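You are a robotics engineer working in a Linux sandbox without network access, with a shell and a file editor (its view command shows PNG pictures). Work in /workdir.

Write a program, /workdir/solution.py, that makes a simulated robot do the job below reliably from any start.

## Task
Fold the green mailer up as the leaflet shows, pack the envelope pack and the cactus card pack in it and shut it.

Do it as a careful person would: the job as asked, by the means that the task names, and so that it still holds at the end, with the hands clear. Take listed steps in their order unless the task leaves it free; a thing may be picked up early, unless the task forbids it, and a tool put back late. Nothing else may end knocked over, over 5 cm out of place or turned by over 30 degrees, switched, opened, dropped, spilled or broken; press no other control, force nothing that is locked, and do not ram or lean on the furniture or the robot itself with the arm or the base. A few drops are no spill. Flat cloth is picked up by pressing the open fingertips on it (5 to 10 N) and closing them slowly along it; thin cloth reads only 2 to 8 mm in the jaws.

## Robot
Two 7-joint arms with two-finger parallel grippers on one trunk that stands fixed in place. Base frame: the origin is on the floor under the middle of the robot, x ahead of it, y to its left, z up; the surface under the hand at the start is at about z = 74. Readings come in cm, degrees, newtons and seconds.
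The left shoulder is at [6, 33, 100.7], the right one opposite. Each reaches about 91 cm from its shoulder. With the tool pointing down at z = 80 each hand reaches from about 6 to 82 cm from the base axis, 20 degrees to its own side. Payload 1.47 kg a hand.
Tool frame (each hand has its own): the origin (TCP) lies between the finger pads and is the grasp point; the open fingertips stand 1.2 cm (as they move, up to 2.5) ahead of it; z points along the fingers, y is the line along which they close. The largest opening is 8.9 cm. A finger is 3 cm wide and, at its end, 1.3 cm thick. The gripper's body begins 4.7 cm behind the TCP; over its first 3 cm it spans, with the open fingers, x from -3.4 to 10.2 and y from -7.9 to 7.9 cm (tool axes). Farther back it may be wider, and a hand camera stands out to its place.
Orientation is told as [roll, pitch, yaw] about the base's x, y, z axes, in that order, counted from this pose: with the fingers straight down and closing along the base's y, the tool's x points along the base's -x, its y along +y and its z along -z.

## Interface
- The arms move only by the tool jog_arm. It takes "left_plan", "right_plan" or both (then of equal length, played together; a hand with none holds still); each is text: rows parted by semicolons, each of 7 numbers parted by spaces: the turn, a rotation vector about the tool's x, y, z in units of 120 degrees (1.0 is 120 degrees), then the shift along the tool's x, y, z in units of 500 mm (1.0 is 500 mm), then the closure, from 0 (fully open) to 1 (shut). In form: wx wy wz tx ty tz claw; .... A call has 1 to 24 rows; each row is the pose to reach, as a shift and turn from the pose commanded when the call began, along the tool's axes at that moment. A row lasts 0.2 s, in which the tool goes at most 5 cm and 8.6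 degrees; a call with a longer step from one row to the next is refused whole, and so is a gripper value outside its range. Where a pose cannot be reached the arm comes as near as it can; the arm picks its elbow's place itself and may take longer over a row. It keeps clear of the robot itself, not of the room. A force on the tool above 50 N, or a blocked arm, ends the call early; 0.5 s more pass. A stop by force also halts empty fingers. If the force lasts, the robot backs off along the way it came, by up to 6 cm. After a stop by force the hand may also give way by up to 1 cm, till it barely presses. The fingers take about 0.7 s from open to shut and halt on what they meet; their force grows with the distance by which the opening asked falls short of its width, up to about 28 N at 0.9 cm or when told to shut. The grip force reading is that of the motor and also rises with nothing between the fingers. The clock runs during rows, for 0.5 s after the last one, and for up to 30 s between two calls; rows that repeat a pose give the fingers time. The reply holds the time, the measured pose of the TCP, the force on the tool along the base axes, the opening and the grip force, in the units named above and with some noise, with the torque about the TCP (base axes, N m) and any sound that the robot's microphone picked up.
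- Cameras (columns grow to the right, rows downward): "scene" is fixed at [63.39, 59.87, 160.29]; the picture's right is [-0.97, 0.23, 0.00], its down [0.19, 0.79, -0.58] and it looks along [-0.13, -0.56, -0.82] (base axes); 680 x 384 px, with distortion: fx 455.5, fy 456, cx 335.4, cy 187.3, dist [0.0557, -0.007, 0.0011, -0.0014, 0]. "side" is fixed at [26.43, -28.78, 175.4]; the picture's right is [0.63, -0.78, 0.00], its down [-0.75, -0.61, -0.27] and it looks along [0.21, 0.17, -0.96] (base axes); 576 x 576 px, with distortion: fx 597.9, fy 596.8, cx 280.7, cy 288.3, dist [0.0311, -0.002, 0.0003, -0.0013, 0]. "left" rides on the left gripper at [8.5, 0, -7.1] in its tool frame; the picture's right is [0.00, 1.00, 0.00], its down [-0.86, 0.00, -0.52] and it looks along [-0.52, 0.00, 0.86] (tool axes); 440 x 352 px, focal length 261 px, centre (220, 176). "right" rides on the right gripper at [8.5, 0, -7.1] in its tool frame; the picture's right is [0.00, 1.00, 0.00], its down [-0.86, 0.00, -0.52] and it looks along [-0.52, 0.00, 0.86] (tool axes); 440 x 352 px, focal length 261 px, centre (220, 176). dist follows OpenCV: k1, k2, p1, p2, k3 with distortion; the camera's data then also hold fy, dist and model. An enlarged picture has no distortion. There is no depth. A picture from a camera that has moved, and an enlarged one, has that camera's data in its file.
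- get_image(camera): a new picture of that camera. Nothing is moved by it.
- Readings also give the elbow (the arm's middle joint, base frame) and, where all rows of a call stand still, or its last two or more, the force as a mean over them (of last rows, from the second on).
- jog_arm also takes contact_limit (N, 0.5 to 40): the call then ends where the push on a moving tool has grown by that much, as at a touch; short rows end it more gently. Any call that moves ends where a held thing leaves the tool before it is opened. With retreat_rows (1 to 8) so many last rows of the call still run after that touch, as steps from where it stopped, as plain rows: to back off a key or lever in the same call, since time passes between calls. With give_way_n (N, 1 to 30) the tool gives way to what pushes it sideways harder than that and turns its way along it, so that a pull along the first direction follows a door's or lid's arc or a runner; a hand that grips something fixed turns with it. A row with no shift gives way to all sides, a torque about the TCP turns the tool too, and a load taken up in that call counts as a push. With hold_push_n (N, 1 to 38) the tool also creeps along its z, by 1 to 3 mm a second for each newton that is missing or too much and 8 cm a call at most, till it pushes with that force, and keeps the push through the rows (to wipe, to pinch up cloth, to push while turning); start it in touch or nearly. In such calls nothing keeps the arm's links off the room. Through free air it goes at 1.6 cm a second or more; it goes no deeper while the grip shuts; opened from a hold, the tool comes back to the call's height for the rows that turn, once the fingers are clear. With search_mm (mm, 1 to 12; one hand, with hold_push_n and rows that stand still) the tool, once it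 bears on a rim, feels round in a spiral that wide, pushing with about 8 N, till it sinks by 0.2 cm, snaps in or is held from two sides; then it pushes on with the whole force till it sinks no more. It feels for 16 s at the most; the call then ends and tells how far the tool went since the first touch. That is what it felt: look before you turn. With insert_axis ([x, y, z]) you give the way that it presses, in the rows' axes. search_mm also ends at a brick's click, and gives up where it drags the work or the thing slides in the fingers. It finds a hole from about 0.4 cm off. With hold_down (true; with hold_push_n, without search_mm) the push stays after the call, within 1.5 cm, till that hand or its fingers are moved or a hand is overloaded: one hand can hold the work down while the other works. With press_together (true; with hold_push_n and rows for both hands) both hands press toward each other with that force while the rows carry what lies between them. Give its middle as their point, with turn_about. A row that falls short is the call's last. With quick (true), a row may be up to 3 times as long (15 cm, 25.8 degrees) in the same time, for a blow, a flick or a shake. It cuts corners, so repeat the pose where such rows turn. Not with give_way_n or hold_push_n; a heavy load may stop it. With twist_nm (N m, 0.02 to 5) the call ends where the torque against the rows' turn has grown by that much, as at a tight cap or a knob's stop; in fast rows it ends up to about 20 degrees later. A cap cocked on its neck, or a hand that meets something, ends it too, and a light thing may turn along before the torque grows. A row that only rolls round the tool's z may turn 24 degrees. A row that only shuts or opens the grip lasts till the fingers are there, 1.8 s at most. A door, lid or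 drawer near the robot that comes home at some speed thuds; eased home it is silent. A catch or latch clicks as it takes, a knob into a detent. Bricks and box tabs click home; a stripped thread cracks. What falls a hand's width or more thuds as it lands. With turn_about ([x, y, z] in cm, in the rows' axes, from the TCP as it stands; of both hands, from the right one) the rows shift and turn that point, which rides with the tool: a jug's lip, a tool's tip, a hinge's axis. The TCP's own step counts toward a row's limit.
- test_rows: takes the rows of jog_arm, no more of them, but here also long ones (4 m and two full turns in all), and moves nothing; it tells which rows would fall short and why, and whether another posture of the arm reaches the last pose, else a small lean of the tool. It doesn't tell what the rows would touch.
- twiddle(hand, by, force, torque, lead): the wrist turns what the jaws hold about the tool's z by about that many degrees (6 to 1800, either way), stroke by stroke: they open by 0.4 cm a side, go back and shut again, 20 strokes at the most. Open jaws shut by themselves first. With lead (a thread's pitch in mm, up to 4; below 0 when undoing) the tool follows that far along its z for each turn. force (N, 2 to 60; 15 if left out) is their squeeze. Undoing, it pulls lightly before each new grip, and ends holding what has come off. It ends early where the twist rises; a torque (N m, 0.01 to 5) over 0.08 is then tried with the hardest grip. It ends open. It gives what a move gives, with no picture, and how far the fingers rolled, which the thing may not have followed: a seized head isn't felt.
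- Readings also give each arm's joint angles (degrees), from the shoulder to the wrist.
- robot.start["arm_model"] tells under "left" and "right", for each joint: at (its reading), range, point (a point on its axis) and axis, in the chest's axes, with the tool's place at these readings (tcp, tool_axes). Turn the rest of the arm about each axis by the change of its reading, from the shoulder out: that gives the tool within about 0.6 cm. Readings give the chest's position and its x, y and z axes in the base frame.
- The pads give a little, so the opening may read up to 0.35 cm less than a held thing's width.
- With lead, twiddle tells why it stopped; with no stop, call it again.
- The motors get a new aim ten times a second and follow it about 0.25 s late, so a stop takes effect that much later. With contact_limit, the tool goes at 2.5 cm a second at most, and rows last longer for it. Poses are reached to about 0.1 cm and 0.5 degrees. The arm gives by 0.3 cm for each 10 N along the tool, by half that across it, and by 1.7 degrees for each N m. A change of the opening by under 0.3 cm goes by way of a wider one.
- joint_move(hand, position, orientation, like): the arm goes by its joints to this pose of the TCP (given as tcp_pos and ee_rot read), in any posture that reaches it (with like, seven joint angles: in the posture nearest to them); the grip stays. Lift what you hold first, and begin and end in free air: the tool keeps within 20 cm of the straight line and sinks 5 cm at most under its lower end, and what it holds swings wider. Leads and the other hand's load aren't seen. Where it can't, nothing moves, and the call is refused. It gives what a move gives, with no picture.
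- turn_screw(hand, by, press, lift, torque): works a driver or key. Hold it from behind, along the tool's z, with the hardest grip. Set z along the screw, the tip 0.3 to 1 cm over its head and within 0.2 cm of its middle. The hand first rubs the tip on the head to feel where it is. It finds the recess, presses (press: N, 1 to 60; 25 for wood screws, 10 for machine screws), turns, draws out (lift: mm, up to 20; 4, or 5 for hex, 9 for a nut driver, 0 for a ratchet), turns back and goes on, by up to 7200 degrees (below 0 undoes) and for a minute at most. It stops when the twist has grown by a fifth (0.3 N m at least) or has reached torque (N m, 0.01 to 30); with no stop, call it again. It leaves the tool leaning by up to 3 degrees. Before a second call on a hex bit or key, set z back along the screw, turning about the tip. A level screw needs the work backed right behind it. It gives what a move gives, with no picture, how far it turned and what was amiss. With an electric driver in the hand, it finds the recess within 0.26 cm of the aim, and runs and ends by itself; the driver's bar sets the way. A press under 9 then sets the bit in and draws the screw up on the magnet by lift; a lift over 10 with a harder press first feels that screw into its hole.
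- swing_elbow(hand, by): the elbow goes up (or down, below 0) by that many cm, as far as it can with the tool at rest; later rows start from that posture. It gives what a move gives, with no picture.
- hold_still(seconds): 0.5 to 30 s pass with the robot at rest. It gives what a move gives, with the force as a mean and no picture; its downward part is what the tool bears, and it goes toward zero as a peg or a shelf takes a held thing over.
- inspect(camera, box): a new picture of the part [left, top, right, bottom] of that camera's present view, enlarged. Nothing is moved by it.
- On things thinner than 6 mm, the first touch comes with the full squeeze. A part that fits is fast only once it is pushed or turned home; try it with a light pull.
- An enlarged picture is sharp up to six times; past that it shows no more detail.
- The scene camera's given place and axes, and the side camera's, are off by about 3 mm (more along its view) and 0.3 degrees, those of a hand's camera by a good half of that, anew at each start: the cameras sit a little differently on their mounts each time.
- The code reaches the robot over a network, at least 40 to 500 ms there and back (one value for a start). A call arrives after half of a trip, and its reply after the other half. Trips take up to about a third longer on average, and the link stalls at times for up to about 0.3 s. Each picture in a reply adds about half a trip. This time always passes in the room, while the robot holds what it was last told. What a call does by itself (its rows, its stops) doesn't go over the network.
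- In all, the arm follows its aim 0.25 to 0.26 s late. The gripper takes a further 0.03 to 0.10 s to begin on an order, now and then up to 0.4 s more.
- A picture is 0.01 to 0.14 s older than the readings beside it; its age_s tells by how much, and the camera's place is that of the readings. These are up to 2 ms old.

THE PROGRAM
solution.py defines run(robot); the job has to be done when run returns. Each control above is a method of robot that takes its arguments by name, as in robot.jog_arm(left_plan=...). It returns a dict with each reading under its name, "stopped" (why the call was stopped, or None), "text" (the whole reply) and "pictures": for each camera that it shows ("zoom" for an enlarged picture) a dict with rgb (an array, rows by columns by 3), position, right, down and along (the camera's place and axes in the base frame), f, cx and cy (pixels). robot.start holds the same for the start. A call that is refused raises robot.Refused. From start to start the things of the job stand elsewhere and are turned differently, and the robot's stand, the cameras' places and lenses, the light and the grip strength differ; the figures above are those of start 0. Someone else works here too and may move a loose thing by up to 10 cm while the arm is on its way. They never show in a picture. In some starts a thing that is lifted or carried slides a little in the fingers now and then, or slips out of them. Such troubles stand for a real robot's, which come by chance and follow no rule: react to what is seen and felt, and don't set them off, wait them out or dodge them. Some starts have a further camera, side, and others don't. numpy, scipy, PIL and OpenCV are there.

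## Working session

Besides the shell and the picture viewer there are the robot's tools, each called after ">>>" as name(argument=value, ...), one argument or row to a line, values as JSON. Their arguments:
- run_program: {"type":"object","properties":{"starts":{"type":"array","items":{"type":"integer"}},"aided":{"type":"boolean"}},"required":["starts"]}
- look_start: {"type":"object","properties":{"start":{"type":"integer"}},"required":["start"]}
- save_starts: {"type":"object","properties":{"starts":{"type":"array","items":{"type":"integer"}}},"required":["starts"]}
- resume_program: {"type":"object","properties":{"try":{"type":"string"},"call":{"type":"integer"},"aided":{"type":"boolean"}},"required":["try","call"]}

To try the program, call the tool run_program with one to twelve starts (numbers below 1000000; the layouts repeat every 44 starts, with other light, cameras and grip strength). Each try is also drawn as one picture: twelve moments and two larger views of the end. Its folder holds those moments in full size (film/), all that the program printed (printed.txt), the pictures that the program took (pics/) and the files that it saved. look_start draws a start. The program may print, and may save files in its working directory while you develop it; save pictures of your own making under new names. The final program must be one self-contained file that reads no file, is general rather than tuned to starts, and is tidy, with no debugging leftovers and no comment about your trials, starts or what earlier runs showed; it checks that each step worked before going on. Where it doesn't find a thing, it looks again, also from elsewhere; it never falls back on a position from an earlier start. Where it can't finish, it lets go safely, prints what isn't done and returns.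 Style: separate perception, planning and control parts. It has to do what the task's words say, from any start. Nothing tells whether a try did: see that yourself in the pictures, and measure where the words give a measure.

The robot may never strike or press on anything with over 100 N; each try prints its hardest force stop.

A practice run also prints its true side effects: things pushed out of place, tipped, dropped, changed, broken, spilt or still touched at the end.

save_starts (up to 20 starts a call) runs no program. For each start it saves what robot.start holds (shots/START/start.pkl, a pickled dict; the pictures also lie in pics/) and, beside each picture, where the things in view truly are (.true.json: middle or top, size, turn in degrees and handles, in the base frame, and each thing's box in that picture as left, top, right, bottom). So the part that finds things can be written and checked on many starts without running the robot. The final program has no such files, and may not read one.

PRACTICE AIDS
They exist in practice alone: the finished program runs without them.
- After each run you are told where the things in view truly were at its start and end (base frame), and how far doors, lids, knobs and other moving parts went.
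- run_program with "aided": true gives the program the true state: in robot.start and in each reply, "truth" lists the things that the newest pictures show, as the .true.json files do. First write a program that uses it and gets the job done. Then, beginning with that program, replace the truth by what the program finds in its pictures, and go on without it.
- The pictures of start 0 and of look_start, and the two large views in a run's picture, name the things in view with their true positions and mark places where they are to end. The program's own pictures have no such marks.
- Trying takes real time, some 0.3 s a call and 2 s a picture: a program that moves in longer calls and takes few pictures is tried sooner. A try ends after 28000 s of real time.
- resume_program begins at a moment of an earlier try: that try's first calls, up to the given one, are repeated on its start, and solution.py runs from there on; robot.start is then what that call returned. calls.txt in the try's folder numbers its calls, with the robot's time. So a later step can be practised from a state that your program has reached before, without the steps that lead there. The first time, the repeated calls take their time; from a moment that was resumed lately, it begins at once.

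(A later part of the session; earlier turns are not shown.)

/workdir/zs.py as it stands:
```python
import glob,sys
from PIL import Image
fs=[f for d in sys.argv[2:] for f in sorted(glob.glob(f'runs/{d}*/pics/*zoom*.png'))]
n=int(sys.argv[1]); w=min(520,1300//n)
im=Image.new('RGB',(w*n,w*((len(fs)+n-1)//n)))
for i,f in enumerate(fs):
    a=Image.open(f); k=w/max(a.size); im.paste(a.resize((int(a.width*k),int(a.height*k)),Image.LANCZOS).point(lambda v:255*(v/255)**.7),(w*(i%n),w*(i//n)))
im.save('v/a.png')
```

>>> run_program(
  starts=[18,16],
  aided=true,
)

```text
start 18: the program ran to its end; ended at 126 s after 48 calls; force stops 2, the hardest at 53 N; side effects: mailer right side is still touched; mailer right inner is still touched; picture: runs/024_start18/film.png
truly, at the start (base frame, cm): green mailer middle [46.6, 29.8, 74.2], turned -110.0 degrees; envelope pack middle [51.1, -17.1, 74.8], turned -24.0 degrees; green mailer inside top [47.0, 29.7, 74.3], turned -110.0 degrees; cactus card pack middle [47.8, -4.7, 74.9], turned -96.0 degrees; green mailer left front ear middle [42.5, 43.5, 74.4], turned to -0.0 degrees (shut 90.0, open 0.0); green mailer left outer wall middle [50.8, 41.1, 74.3], turned to -0.9 degrees (shut 90.0, open 0.0); green mailer left wall top middle [52.0, 44.2, 74.3], turned to -0.0 degrees (shut 90.0, open 0.0); green mailer left inner wall middle [53.1, 47.2, 74.3], turned to -0.0 degrees (shut 90.0, open 0.0); green mailer front wall middle [38.4, 32.9, 74.2], turned to 0.1 degrees (shut 90.0, open 0.0); green mailer left back ear middle [58.8, 37.5, 74.4], turned to -0.0 degrees (shut 90.0, open 0.0); green mailer back wall middle [54.9, 26.7, 74.2], turned to 0.1 degrees (shut 90.0, open 0.0); green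 mailer right front ear middle [34.5, 22.1, 74.1], turned to 0.9 degrees (shut 90.0, open 0.0); green mailer right outer wall middle [42.4, 18.5, 74.1], turned to 0.8 degrees (shut 90.0, open 0.0); green mailer left lid wing middle [66.9, 33.5, 74.4], turned to -0.0 degrees (shut 90.0, open 0.0); mailer leaflet middle [77.6, -6.7, 87.3], turned -91.0 degrees; green mailer right inner wall middle [40.2, 12.4, 74.1], turned to 0.0 degrees (shut 90.0, open 0.0)
truly, at the end (base frame, cm): green mailer middle [47.4, 33.6, 74.2], turned -106.0 degrees; envelope pack middle [51.1, -17.1, 74.8], turned -24.0 degrees; green mailer inside top [47.8, 33.5, 74.3], turned -106.0 degrees; cactus card pack middle [47.8, -4.7, 74.9], turned -96.0 degrees; green mailer right wall top middle [43.1, 18.9, 74.1], turned to 0.0 degrees (shut 90.0, open 0.0); green mailer right inner wall middle [42.2, 15.9, 74.1], turned to -0.0 degrees (shut 90.0, open 0.0); green mailer right outer wall middle [44.0, 22.0, 74.1], turned to 0.6 degrees (shut 90.0, open 0.0); green mailer right back ear middle [52.6, 20.2, 74.1], turned to 1.1 degrees (shut 90.0, open 0.0); green mailer right front ear middle [35.9, 25.1, 74.1], turned to 1.1 degrees (shut 90.0, open 0.0); green mailer right lid wing middle [61.5, 18.5, 74.2], turned to 0.9 degrees (shut 90.0, open 0.0); green mailer back wall middle [55.9, 31.1, 74.2], turned to 0.1 degrees (shut 90.0, open 0.0); green mailer front wall middle [39.0, 36.1, 74.2], turned to 0.2 degrees (shut 90.0, open 0.0); mailer leaflet middle [80.4, -1.3, 87.3], turned -90.0 degrees; green mailer lid middle [64.3, 28.6, 74.3], turned to 0.4 degrees (shut 90.0, open 0.0); green mailer left outer wall middle [50.9, 45.2, 74.3], turned to -1.2 degrees (shut 90.0, open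 0.0); green mailer left back ear middle [59.0, 42.1, 74.3], turned to -0.3 degrees (shut 90.0, open 0.0)
truly, parts that move: green mailer left front ear turns from 90 (shut) to 0 (open) degrees: -0 at the start, -0 to -0 on the way, -0 at the end; green mailer left outer wall turns from 90 (shut) to 0 (open) degrees: -0.9 at the start, -0.9 to -0.9 on the way, -0.9 at the end; green mailer left wall top turns from 90 (shut) to 0 (open) degrees: -0 at the start, -0 to -0 on the way, -0 at the end; green mailer left inner wall turns from 90 (shut) to 0 (open) degrees: -0 at the start, -0 to -0 on the way, -0 at the end; green mailer front wall turns from 90 (shut) to 0 (open) degrees: 0.1 at the start, 0.1 to 0.1 on the way, 0.1 at the end; green mailer left back ear turns from 90 (shut) to 0 (open) degrees: -0 at the start, -0 to -0 on the way, -0 at the end; green mailer back wall turns from 90 (shut) to 0 (open) degrees: 0.1 at the start, 0.1 to 0.1 on the way, 0.1 at the end; green mailer right front ear turns from 90 (shut) to 0 (open) degrees: 0.9 at the start, 0.9 to 0.9 on the way, 0.9 at the end
4.3   0.2] F[ 9.9  1.5 30.2] w9.0 R[ 1.3 -0.2  2.1] F[-23.3   0.3   7.2] w0.0 [40.5, 28.9, 74.1] -102.0 0  
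wait t=46 L[-18.5   4.3   0.2] F[ 9.8  1.3 31. ] w9.0 R[ 1.6 -0.3  2.1] F[-22.    0.9   7. ] w0.0 [40.6, 28.9, 74.1] -102.0 0  
wait t=56 L[-18.5   4.3   0.2] F[10.2  1.3 31. ] w9.0 R[ 1.7 -0.3  2.2] F[-19.2   1.8   6.5] w0.0 [40.6, 28.9, 74.1] -102.0 0  
wait t=77 L[-18.5   4.3   0.2] F[ 9.9  1.3 31.1] w9.0 R[ 2.  -0.5  2.2] F[-15.2   3.4   5.5] w0.0 [40.6, 28.9, 74.1] -102.0 0  
wait t=108 L[-18.6   4.3   0.2] F[ 9.5  1.4 31.2] w9.1 R[ 2.3 -0.5  2.2] F[-11.8   3.7   5. ] w0.0 [40.5, 28.9, 74.1] -102.0 0  
([77.4, -2.7, 87.3], -82.0)
   snap [40.5, 28.9, 74.1] -102.0 0 
([77.4, -2.7, 87.3], -82.0)
far -1 None t=114 L[-18.6   4.3   0.2] F[ 8.6  1.6 32.3] w9.1 R[  0. -28.   2.] F[0.2 0.4 0.1] w0.0 [40.5, 28.9, 74.1] -102.0 0  
[0.59, 0.13, -0.11]
far 0 None t=115 L[-18.6   4.3   0.2] F[ 8.4  1.6 31.8] w9.1 R[  1.1 -28.    2. ] F[ 0.  -0.2 -0.3] w0.0 [40.5, 28.9, 74.1] -102.0 0  
[0.55, 0.1, -0.06]
far 1 None t=117 L[-18.6   4.3   0.2] F[ 8.   1.8 32. ] w9.1 R[  1.9 -27.9   2.1] F[ 0.4  0.2 -0.2] w0.0 [40.5, 28.9, 74.1] -102.0 0  
[0.58, 0.1, -0.12]
far 2 None t=119 L[-18.6   4.3   0.2] F[ 8.2  1.8 32.1] w9.1 R[  3.  -27.9   2.1] F[-0.1 -0.1  0.1] w0.0 [40.5, 28.9, 74.1] -102.0 0  
[0.59, 0.1, -0.1]
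far 4 None t=121 L[-18.6   4.3   0.2] F[ 8.   1.7 31.9] w9.1 R[  4.8 -28.    2. ] F[-4.7 -0.4  1.6] w0.0 [40.5, 28.9, 74.1] -102.0 0  
[0.5, 0.1, -0.09]
far 6 stopped in row 5 (right hand): the force on the tool passed its limit at 53 N (the readings are from after the stop); the commanded pose is now the measured one t=122 L[-18.7   4.3   0.2] F[-1.6  1.3  5.7] w9.1 R[  4.8 -28.1   2. ] F[-5.2 -2.4  3.9] w0.0 [40.5, 28.9, 74.2] -102.0 1 rbe=1 rfe=1 tf=2 stopped in row 5 (right hand): the force on the tool passed its limit at 53 N (the readings are from after the stop); the commanded pose is 
[0.06, 0.12, 0.02]
far 8 stopped in row 9 (right hand): the force on the tool passed its limit at 51 N (the readings are from after the stop); the commanded pose is now the measured one t=124 L[-18.6   4.1   0.1] F[ 3.  -0.3  4.6] w9.0 R[  6.5 -25.7   2.1] F[-46.7   5.3  17.4] w0.0 [47.4, 33.6, 74.2] -106.0 1 rbe=1 rfe=1 low=-2 stopped in row 9 (right hand): the force on the tool passed its limit at 51 N (the readings are from after the stop); the commanded pose is 
[-0.02, 0.06, -0.03]
([80.4, -1.3, 87.3], -90.0)
   snap [47.4, 33.6, 74.2] -106.0 1 rbe=1 rfe=1 low=-1

start 16: the program ran to its end; ended at 126 s after 48 calls; force stops 0; side effects: mailer is still touched; mailer right side is still touched; picture: runs/024_start16/film.png
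truly, at the start (base frame, cm): green mailer middle [52.5, 29.4, 74.2], turned -122.0 degrees; envelope pack middle [53.9, -5.7, 74.8], turned 61.0 degrees; green mailer inside top [52.8, 29.2, 74.3], turned -122.0 degrees; cactus card pack middle [47.0, -18.1, 74.9], turned -33.0 degrees; green mailer right inner wall middle [42.7, 13.7, 74.1], turned to 0.0 degrees (shut 90.0, open 0.0); green mailer right front ear middle [39.1, 24.3, 74.1], turned to 0.9 degrees (shut 90.0, open 0.0); green mailer right outer wall middle [46.1, 19.2, 74.1], turned to 0.9 degrees (shut 90.0, open 0.0); green mailer right wall top middle [44.4, 16.4, 74.1], turned to 0.0 degrees (shut 90.0, open 0.0); green mailer right back ear middle [53.8, 15.1, 74.1], turned to 0.8 degrees (shut 90.0, open 0.0); green mailer front wall middle [45.0, 34.1, 74.2], turned to 0.1 degrees (shut 90.0, open 0.0); green mailer right lid wing middle [62.0, 11.1, 74.2], turned to 0.2 degrees (shut 90.0, open 0.0); mailer leaflet middle [77.4, -8.0, 87.3], turned -99.0 degrees; green mailer back wall middle [60.0, 24.8, 74.2], turned to 0.0 degrees (shut 90.0, open 0.0); green mailer left front ear middle [51.1, 43.7, 74.4], turned to -0.0 degrees (shut 90.0, open 0.0); green mailer left outer wall middle [58.9, 39.7, 74.3], turned to -1.4 degrees (shut 90.0, open 0.0); green mailer lid middle [67.4, 20.2, 74.3], turned to 0.6 degrees (shut 90.0, open 0.0)
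truly, at the end (base frame, cm): green mailer middle [48.4, 29.2, 74.2], turned -115.0 degrees; envelope pack middle [53.9, -5.7, 74.8], turned 61.0 degrees; green mailer inside top [48.8, 29.1, 74.3], turned -115.0 degrees; cactus card pack middle [47.0, -18.1, 74.9], turned -33.0 degrees; green mailer right outer wall middle [43.2, 18.3, 74.1], turned to 0.7 degrees (shut 90.0, open 0.0); green mailer right back ear middle [51.4, 15.2, 74.1], turned to 1.3 degrees (shut 90.0, open 0.0); green mailer right wall top middle [41.9, 15.4, 74.1], turned to 0.8 degrees (shut 90.0, open 0.0); green mailer right inner wall middle [40.5, 12.5, 74.1], turned to 0.0 degrees (shut 90.0, open 0.0); green mailer back wall middle [56.4, 25.4, 74.2], turned to 0.1 degrees (shut 90.0, open 0.0); green mailer right front ear middle [35.7, 22.6, 74.1], turned to 1.3 degrees (shut 90.0, open 0.0); green mailer right lid wing middle [60.0, 12.1, 74.2], turned to 1.0 degrees (shut 90.0, open 0.0); green mailer front wall middle [40.5, 33.0, 74.2], turned to 0.1 degrees (shut 90.0, open 0.0); green mailer lid middle [64.3, 21.7, 74.3], turned to 0.8 degrees (shut 90.0, open 0.0); mailer leaflet middle [81.0, -2.7, 87.3], turned -80.0 degrees; green mailer left back ear middle [61.2, 35.8, 74.3], turned to 0.1 degrees (shut 90.0, open 0.0); green mailer left outer wall middle [53.6, 40.1, 74.4], turned to 0.1 degrees (shut 90.0, open 0.0)
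truly, parts that move: green mailer right inner wall turns from 90 (shut) to 0 (open) degrees: 0 at the start, 0 to 0 on the way, 0 at the end; green mailer right front ear turns from 90 (shut) to 0 (open) degrees: 0.9 at the start, 0.9 to 0.9 on the way, 0.9 at the end; green mailer right outer wall turns from 90 (shut) to 0 (open) degrees: 0.9 at the start, 0.9 to 0.9 on the way, 0.9 at the end; green mailer right wall top turns from 90 (shut) to 0 (open) degrees: 0 at the start, 0 to 0 on the way, 0 at the end; green mailer right back ear turns from 90 (shut) to 0 (open) degrees: 0.8 at the start, 0.8 to 0.8 on the way, 0.8 at the end; green mailer front wall turns from 90 (shut) to 0 (open) degrees: 0.1 at the start, 0.1 to 0.1 on the way, 0.1 at the end; green mailer right lid wing turns from 90 (shut) to 0 (open) degrees: 0.2 at the start, 0.2 to 0.2 on the way, 0.2 at the end; green mailer back wall turns from 90 (shut) to 0 (open) degrees: 0 at the start, 0 to 0 on the way, 0 at the end
2] R[-1.8 -1.8  2.1] F[ 0.  -0.  -0.1] w0.0 [ 22  51  19 100   5 -14 -15] [46.2, 29.2, 74.1] -118.0 0 lid=1 
   snap [46.2, 29.2, 74.1] -118.0 0 lid=1
([74.4, -5.6, 87.3], -92.0)
push 0 None t=38 L[-19.4   3.8   0.1] F[-1.  -1.4 29. ] w9.1 R[-0.1 -1.4  2.2] F[-11.2  -0.5   3.8] w0.0 [46.7, 29.2, 74.1] -117.0 0 lid=1 
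push 1 None t=39 L[-19.    3.8   0. ] F[ 3.  -1.  31.3] w9.2 R[ 0.6 -1.1  2.3] F[-16.9  -1.    4.8] w0.0 [47.0, 29.2, 74.1] -116.0 0  
push 2.2 None t=41 L[-18.8   3.8  -0.2] F[ 8.3 -0.7 30.8] w9.2 R[ 1.2 -0.8  2.3] F[-23.3  -0.1   7.6] w0.0 [47.3, 29.2, 74.1] -115.0 0  
wait t=44 L[-18.9   3.7  -0.2] F[ 5.7 -1.3 32. ] w9.2 R[ 1.6 -0.8  2.4] F[-20.9   1.4   6.9] w0.0 [47.5, 29.3, 74.1] -115.0 0  
wait t=55 L[-19.    3.6  -0.4] F[ 3.8 -2.1 31.9] w9.2 R[ 1.7 -0.8  2.5] F[-16.4   2.4   6.1] w0.0 [47.9, 29.3, 74.1] -116.0 0  
wait t=76 L[-19.1   3.8  -0.8] F[ 3.1 -2.  31.6] w9.2 R[ 2.2 -1.2  2.7] F[-11.7   2.4   5.6] w0.0 [48.4, 29.3, 74.1] -117.0 0  
wait t=106 L[-19.2   3.8  -1.6] F[ 4.8 -1.6 21.2] w9.2 R[ 2.5 -1.4  2.5] F[-8.8  1.2  5.4] w0.0 [48.8, 29.2, 74.3] -117.0 1 row=1 rbe=1 tf=2 rfe=1 
([78.6, -4.7, 87.3], -88.0)
   snap [48.8, 29.2, 74.2] -117.0 1 rbe=1 rfe=1
([78.6, -4.7, 87.3], -88.0)
far -1 None t=114 L[-19.5   3.8  -1.8] F[ 3.8 -0.9 14. ] w9.2 R[ -0.2 -27.9   2.2] F[-0.   0.2 -0. ] w0.0 [48.8, 29.2, 74.2] -117.0 1 rbe=1 rfe=1 low=-1 
[0.01, 0.1, -0.05]
far 0 None t=115 L[-19.5   3.8  -1.8] F[ 3.4 -1.  14. ] w9.2 R[  0.9 -27.8   2. ] F[0.1 0.1 0.2] w0.0 [48.8, 29.2, 74.2] -117.0 1 rbe=1 rfe=1 low=-1 
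[0.02, 0.09, -0.02]
far 1 None t=117 L[-19.5   4.   -1.8] F[ 3.2 -1.  13.8] w9.2 R[  1.9 -27.9   2.2] F[0. 0. 0.] w0.0 [48.8, 29.2, 74.2] -118.0 1 rbe=1 rfe=1 low=-1 
[0.02, 0.1, -0.06]
far 2 None t=119 L[-19.5   4.   -1.8] F[ 3.1 -0.8 14.3] w9.2 R[  2.7 -27.9   2.2] F[-0.   0.1 -0.2] w0.0 [48.8, 29.3, 74.2] -118.0 1 rbe=1 rfe=1 
[0.13, -0.01, 0.11]
far 4 None t=121 L[-19.6   3.9  -1.9] F[ 2.3 -0.5 14.8] w9.2 R[  4.9 -27.8   2.2] F[-0.3  0.4  0.2] w0.0 [48.8, 29.3, 74.2] -118.0 1 rbe=1 rfe=1 
[-0.05, 0.16, -0.04]
far 6 None t=123 L[-19.6   3.9  -1.9] F[ 1.3 -0.9 14. ] w9.2 R[  6.7 -27.7   2.2] F[-3.1  1.4  2.4] w0.0 [48.6, 29.3, 74.3] -117.0 1 row=1 rbe=1 rfe=1 
[0.2, -0.02, 0.15]
far 8 None t=125 L[-19.5   3.8  -1.9] F[ 1.3 -1.5 13.6] w9.2 R[  8.8 -27.9   2.2] F[-3.3  1.3  2.4] w0.0 [48.4, 29.2, 74.3] -115.0 1 row=2 rbe=2 rfe=2 rlw=1 
[0.22, -0.03, 0.07]
([81.0, -2.7, 87.3], -80.0)
   snap [48.4, 29.2, 74.2] -115.0 1 rbe=1 rfe=1 rlw=1
```

```bash
cd /workdir && python3 zs.py 3 024
```

```text
(no output)
```

View /workdir/v/a.png

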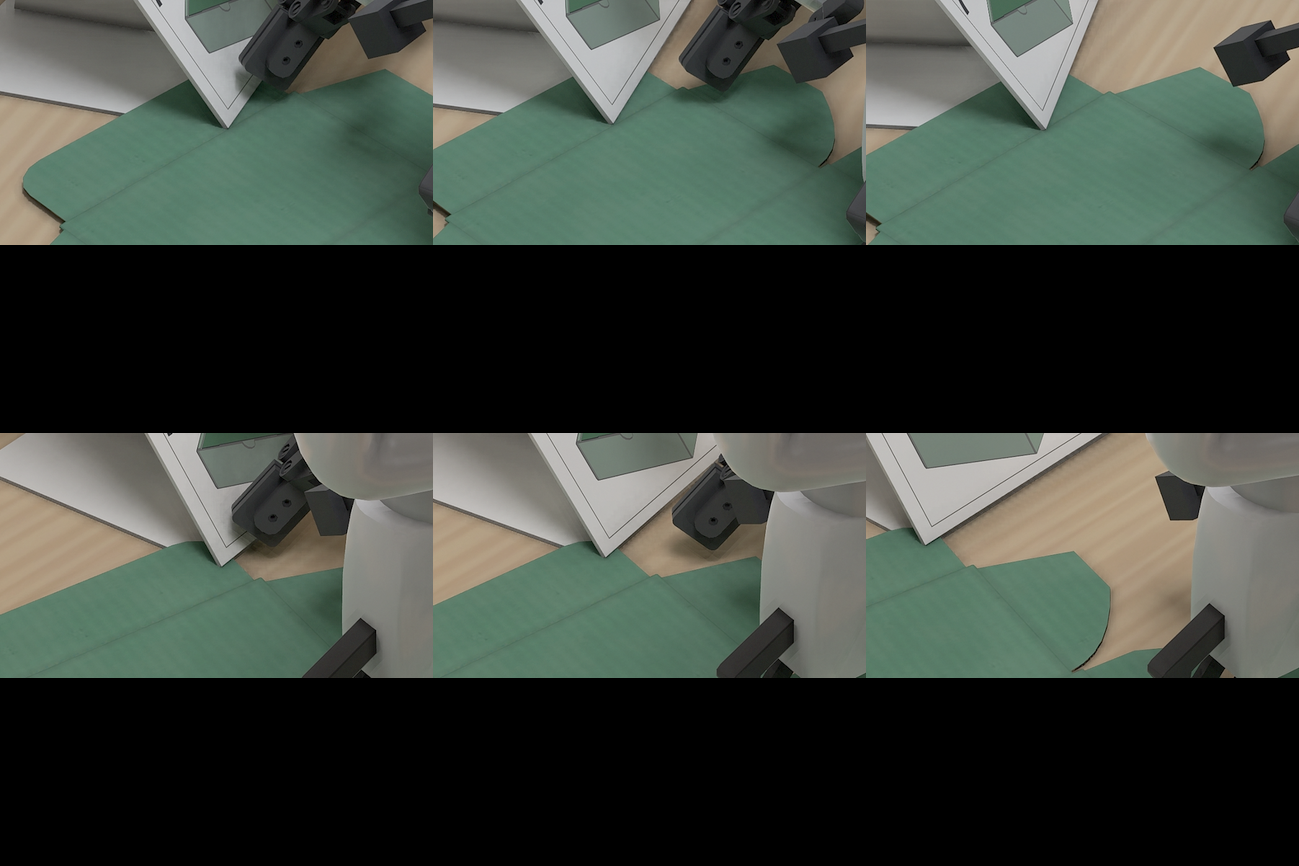

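```bash
cd /workdir; ls; ls dev runs | head -100
```

```text
dev
mk.sh
pics
runs
sheet.py
shots
solution.py
start0
v
zs.py
dev:
arm_model.txt
clear.py
ctl.py
dbg.py
e1.py
e2.py
e3.py
e4.py
e5.py
e6.py
e7.py
e8.py
e9.py
geo.py
lay.py
lib0.py
lib1.py
plan.py
st.py
vis.py

runs:
002_start0
003_start6
004_start0
005_start10
006_start10
007_start10
008_start10
009_start10
010_start10
011_start10
012_start10
013_start10
014_start10
015_start10
016_start10
017_start10
018_start0
018_start10
019_start0
020_start16
020_start18
020_start5
021_start5
022_start18
022_start5
023_start18
023_start5
024_start16
024_start18
```

```bash
cd /workdir; cat dev/geo.py dev/ctl.py
```

```text
import math
import re

import cv2
import numpy as np
from scipy import ndimage, optimize
from scipy.spatial.transform import Rotation

# ---------------------------------------------------------------- geometry

X, Y, Z = np.eye(3)
TOOL_DOWN = np.diag([-1.0, 1.0, -1.0])
HANDS = ("left", "right")
FULL_OPENING = 8.9


def sin(deg):
    return math.sin(math.radians(deg))


def cos(deg):
    return math.cos(math.radians(deg))


def wrap(deg):
    return (deg + 180.0) % 360.0 - 180.0


def rot(axis, deg):
    """Rotation matrix about a unit axis."""
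    x, y, z = axis
    k = np.array([[0, -z, y], [z, 0, -x], [-y, x, 0]])
    return np.eye(3) + sin(deg) * k + (1 - cos(deg)) * k @ k


def turn_between(a, b):
    return math.degrees(math.acos(min(1.0, max(-1.0, (np.trace(a.T @ b) - 1) / 2))))


def tip_ahead(opening):
    """How far the fingertips stand ahead of the TCP; the fingers swing on links."""
    return -1.75 + math.sqrt(4.2 ** 2 - (opening / 2 - 1.45) ** 2) + 0.25 * max(0.0, 1 - opening / 4)


class Pose:
    """A pose of a hand: TCP, tool axes as columns, and the opening of the jaws."""

    def __init__(self, pos, axes, opening):
        self.pos, self.axes, self.opening = np.array(pos, float), axes, opening

    def moved(self, shift):
        return Pose(self.pos + shift, self.axes, self.opening)

    def opened(self, opening):
        return Pose(self.pos, self.axes, opening)

    def tip(self):
        return self.pos + tip_ahead(self.opening) * self.axes[:, 2]


class Frame:
    """A frame that stands on the table. For the mailer: u right, v to the lid, w up."""

    def __init__(self, x, y, z, yaw):
        self.origin, self.yaw, self.axes = np.array([x, y, z], float), yaw, rot(Z, yaw)

    def world(self, points):
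        return np.asarray(points, float) @ self.axes.T + self.origin

    def local(self, points):
        return (np.asarray(points, float) - self.origin) @ self.axes

    def pose(self, point, camera, lean=0.0, towards=0.0, opening=0.0, at=(0.0, 0.0)):
        """The pose that puts the spot `at` (tool x, y) of the fingertips on `point`.

        The hand's camera sticks out to the bearing `camera`; the hand then leans
        by `lean` degrees from the vertical to the bearing `towards`.
        """
        axes = self.axes @ rot((-sin(towards), cos(towards), 0), lean) @ rot(Z, camera + 180) @ TOOL_DOWN
        return Pose(self.world(point) - axes @ (at[0], at[1], tip_ahead(opening)), axes, opening)


# ---------------------------------------------------------------- the mailer

CARD = 0.15
WALL_V, WALL_H = 5.85, 6.0
EAR_U, SIDE_U, ROLL_U, INNER_U, FLAP_END = 8.85, 9.07, 15.08, 15.56, 21.5
LID_V, TUCK_V, TUCK_END, WING_U = 11.85, 23.35, 28.75, 8.26


def mailer_panels():
    """name: (parent, point on the hinge, hinge axis, outline in the flat blank)."""
    def both(half):
        return half + [(-u, v) for u, v in half[::-1]]

    panels = {
        "base": (None, None, None, both([(SIDE_U, -WALL_V), (SIDE_U, WALL_V)])),
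        "front": ("base", (0, -WALL_V), -X, both([(1.1, -LID_V), (EAR_U, -LID_V), (EAR_U, -WALL_V)])
                  + [(-0.8, -11.05), (0, -10.75), (0.8, -11.05)]),
        "back": ("base", (0, WALL_V), X, both([(EAR_U, WALL_V), (EAR_U, LID_V)])),
        "lid": ("back", (0, LID_V), X, both([(WING_U, LID_V), (WING_U, TUCK_V)])),
        "tuck": ("lid", (0, TUCK_V), X, both([(7.82, TUCK_V), (7.82, 26.7), (7.65, 27.5), (7.2, 28.15),
                                              (6.55, 28.6), (5.75, TUCK_END)])),
    }
    ear = [(EAR_U, 6.05), (13.9, 6.05), (14.35, 6.5), (14.35, 10.1), (11.9, 11.42), (EAR_U, 11.68)]
    wing = [(WING_U, 12.05), (9.1, 12.2), (9.9, 12.55), (10.9, 13.25), (11.9, 14.35), (12.75, 15.65),
            (13.48, 17.0), (13.48, 21.0), (WING_U, 22.85)]
    for side, s in (("left", -1), ("right", 1)):
        for name, parent, hinge, outline in (
                ("front ear", "front", EAR_U, [(u, -v) for u, v in ear]),
                ("back ear", "back", EAR_U, ear),
                ("outer", "base", SIDE_U, [(SIDE_U, -5.92), (ROLL_U, -5.92), (ROLL_U, 5.92), (SIDE_U, 5.92)]),
                ("top", side + " outer", ROLL_U, [(ROLL_U, -5.65), (INNER_U, -5.65), (INNER_U, 5.65), (ROLL_U, 5.65)]),
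                ("inner", side + " top", INNER_U, [(INNER_U, -5.65), (FLAP_END, -5.33), (FLAP_END, 5.33), (INNER_U, 5.65)]),
                ("wing", "lid", WING_U, wing)):
            panels[side + " " + name] = (parent, (s * hinge, 0), -s * Y, [(s * u, v) for u, v in outline])
    return panels


PANELS = mailer_panels()


def folded(angles):
    """name: (rotation, shift) of each panel in the mailer's frame, for these hinge angles."""
    placed = {}
    for name, (parent, point, axis, _) in PANELS.items():
        if parent is None:
            placed[name] = (np.eye(3), np.array([0, 0, CARD / 2]))
        else:
            turn, hinge = rot(axis, angles.get(name, 0.0)), np.array([point[0], point[1], 0.0])
            r, t = placed[parent]
            placed[name] = (r @ turn, t + r @ (hinge - turn @ hinge))
    return placed


def outlines(angles):
    """name: corners of each panel in the mailer's frame, for these hinge angles."""
    return {name: np.array(PANELS[name][3]) @ r[:, :2].T + t for name, (r, t) in folded(angles).items()}


# ---------------------------------------------------------------- control

ROW_TIME, ROWS_PER_CALL = 0.2, 24
SHOULDERS = {"left": np.array([6.0, 33.0, 100.7]), "right": np.array([6.0, -33.0, 100.7])}
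WRIST_BEHIND = 24.5


class Failed(Exception):
    """A step didn't work."""


def other(hand):
    return HANDS[1 - HANDS.index(hand)]


def blend(a, b, share):
    turn = Rotation.from_matrix(a.axes.T @ b.axes).as_rotvec()
    return Pose(a.pos + share * (b.pos - a.pos), a.axes @ Rotation.from_rotvec(share * turn).as_matrix(),
                a.opening + share * (b.opening - a.opening))


def lean_and_bearing(axes):
    """Splits an orientation into its lean (a rotation vector) and the camera's bearing."""
    normal = np.cross(-Z, axes[:, 2])
    size = np.linalg.norm(normal)
    lean = normal * math.atan2(size, -axes[2, 2]) / max(size, 1e-9)
    camera = Rotation.from_rotvec(-lean).apply(axes[:, 0])
    return lean, math.degrees(math.atan2(camera[1], camera[0]))


def arm_bearing(hand, pose):
    reach = pose.pos - WRIST_BEHIND * pose.axes[:, 2] - SHOULDERS[hand]
    return math.degrees(math.atan2(reach[1], reach[0]))


def wrist_twist(hand, pose):
    """About what the last joint has to turn for this pose; it can't pass 180 degrees."""
    return wrap(lean_and_bearing(pose.axes)[1] - arm_bearing(hand, pose))


class Arms:
    """Plays lists of poses on the two arms and keeps track of what they were last told."""

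    def __init__(self, robot):
        self.robot, self.reading = robot, robot.start
        self.aim = {hand: self.measured(hand) for hand in HANDS}
        self.fixes = dict.fromkeys(HANDS, 0)
        self.heard = ""

    def measured(self, hand):
        axes = Rotation.from_euler("xyz", self.reading[hand + "_ee_rot"], degrees=True).as_matrix() @ TOOL_DOWN
        return Pose(self.reading[hand + "_tcp_pos"], axes, min(FULL_OPENING, self.reading[hand + "_grip_width"]))

    def force(self, hand):
        return np.array(self.reading.get(hand + "_mean force", self.reading[hand + "_ft_force"]), float)

    def wait(self, seconds):
        self.reading = self.robot.hold_still(seconds=seconds)

    def move(self, paths, speed=20.0, spin=40.0, carrying=False, **options):
        """Takes each hand through its poses (cm/s, degrees/s). Returns why it stopped early, or None."""
        rows = self._rows(paths, speed * ROW_TIME, spin * ROW_TIME)
        self.heard = ""
        while rows:
            count = 1
            while count < min(len(rows), ROWS_PER_CALL) and self._in_range(rows[count]):
                count += 1
            stop = self._call(rows[:count], options)
            if stop and "left the tool" in stop and not carrying:
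                # Fingertips that only pressed on the card count as holding it.
                done = re.search(r"row (\d+)", stop)
                rest = rows[min(count, int(done.group(1))) - 1 if done else count - 1:]
                rows = self._rows({hand: [row[hand] for row in rest] for hand in paths},
                                  speed * ROW_TIME, spin * ROW_TIME)
            elif stop:
                return stop
            else:
                rows = rows[count:]
        return None

    def go(self, hand, *poses, **options):
        """Moves one hand where nothing should stop it."""
        stop = self.move({hand: poses}, **options)
        if stop:
            raise Failed(f"the {hand} arm was stopped: {stop}")

    def _rows(self, paths, step, turn):
        rows, last = [], {hand: self.aim[hand] for hand in paths}
        for goals in zip(*paths.values()):
            goal = dict(zip(paths, goals))
            count = max(1, *(math.ceil(max(np.linalg.norm(goal[h].pos - last[h].pos) / step,
                                           turn_between(goal[h].axes, last[h].axes) / turn) - 1e-3) for h in paths))
            rows += [{h: blend(last[h], goal[h], (i + 1) / count) for h in paths} for i in range(count)]
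            last = goal
        return rows

    def _in_range(self, row):
        return all(np.linalg.norm(pose.pos - self.aim[hand].pos) < 49
                   and turn_between(pose.axes, self.aim[hand].axes) < 118 for hand, pose in row.items())

    def _row_text(self, hand, pose):
        start = self.aim[hand]
        turn = Rotation.from_matrix(start.axes.T @ pose.axes).as_rotvec(degrees=True) / 120
        shift = start.axes.T @ (pose.pos - start.pos) / 50
        closure = min(1.0, max(0.0, 1 - pose.opening / FULL_OPENING))
        return " ".join(f"{value:.5f}" for value in (*turn, *shift, closure))

    def _call(self, rows, options):
        plans = {hand + "_plan": "; ".join(self._row_text(hand, row[hand]) for row in rows) for hand in rows[0]}
        self.reading = self.robot.jog_arm(**plans, **options)
        self.heard += self.reading["text"]
        stop = self.reading["stopped"]
        for hand, goal in rows[-1].items():
            now = self.measured(hand).opened(goal.opening)
            short = (f"{hand} hand out of reach" in self.reading["text"]
                     and (np.linalg.norm(now.pos - goal.pos) > 1.5 or turn_between(now.axes, goal.axes) > 4))
            if stop or short or "hold_push_n" in options:
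                self.aim[hand], self.fixes[hand] = now, 0
                if short and not stop and "hold_push_n" not in options:
                    stop = "out of reach"
            elif np.linalg.norm(self.force(hand)) < 2 and self.fixes[hand] < 6:
                # After a stop the commanded pose is known only roughly; free moves pin it down again.
                self.fixes[hand] += 1
                self.aim[hand] = blend(goal, now, 1 / self.fixes[hand])
            else:
                self.aim[hand] = goal
        return stop

    def swing(self, hand, goal):
        """Poses on the straight way to the goal, turned the way round that the wrist allows."""
        start = self.aim[hand]
        (lean0, bearing), (lean1, _) = lean_and_bearing(start.axes), lean_and_bearing(goal.axes)
        joint = self.reading[hand + "_joint angles"][6] * (1 if hand == "left" else -1)
        twist = wrist_twist(hand, start)
        if np.linalg.norm(lean0) < 0.7:
            twist = joint + wrap(twist - joint)
        turn = wrist_twist(hand, goal) - twist + wrap(arm_bearing(hand, goal) - arm_bearing(hand, start))
        count = max(1, math.ceil(max(np.linalg.norm(goal.pos - start.pos) / 4.8,
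                                     (math.hypot(turn, math.degrees(np.linalg.norm(lean1 - lean0)))) / 7.8)))
        return [Pose(start.pos + s * (goal.pos - start.pos),
                     Rotation.from_rotvec(lean0 + s * (lean1 - lean0)).as_matrix()
                     @ rot(Z, bearing + s * turn + 180) @ TOOL_DOWN,
                     start.opening + s * (goal.opening - start.opening)) for s in np.arange(1, count + 1) / count]

    def travel(self, hand, goal, height):
        """Goes up to that height, over to the goal and down to it."""
        start = self.aim[hand]
        if start.pos[2] < height - 0.5:
            self.go(hand, start.moved(Z * (height - start.pos[2])), speed=24)
        above = goal.moved(Z * max(0.0, height - goal.pos[2]))
        self.go(hand, *self.swing(hand, above), goal, speed=24.5, spin=42.5)

    def touch(self, hand, goal, limit=3.0, speed=1.2):
        """Creeps toward the goal; tells whether something was met on the way."""
        return bool(self.move({hand: [goal]}, speed=speed, contact_limit=limit))

    def press(self, hand, newtons, depth=1.5):
        """Lowers the fingertips on what is under them and leans on it. Returns the pose of first touch."""
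        if not self.touch(hand, self.aim[hand].moved(-Z * depth)):
            raise Failed(f"the {hand} hand found nothing to press on")
        touched = self.measured(hand)
        for _ in range(4):
            missing = newtons - self.force(hand)[2]
            if abs(missing) < 0.25 * newtons:
                break
            deeper = self.aim[hand].moved(-Z * 0.026 * missing)
            self.go(hand, deeper, deeper, deeper, speed=1.2)
        return touched
```

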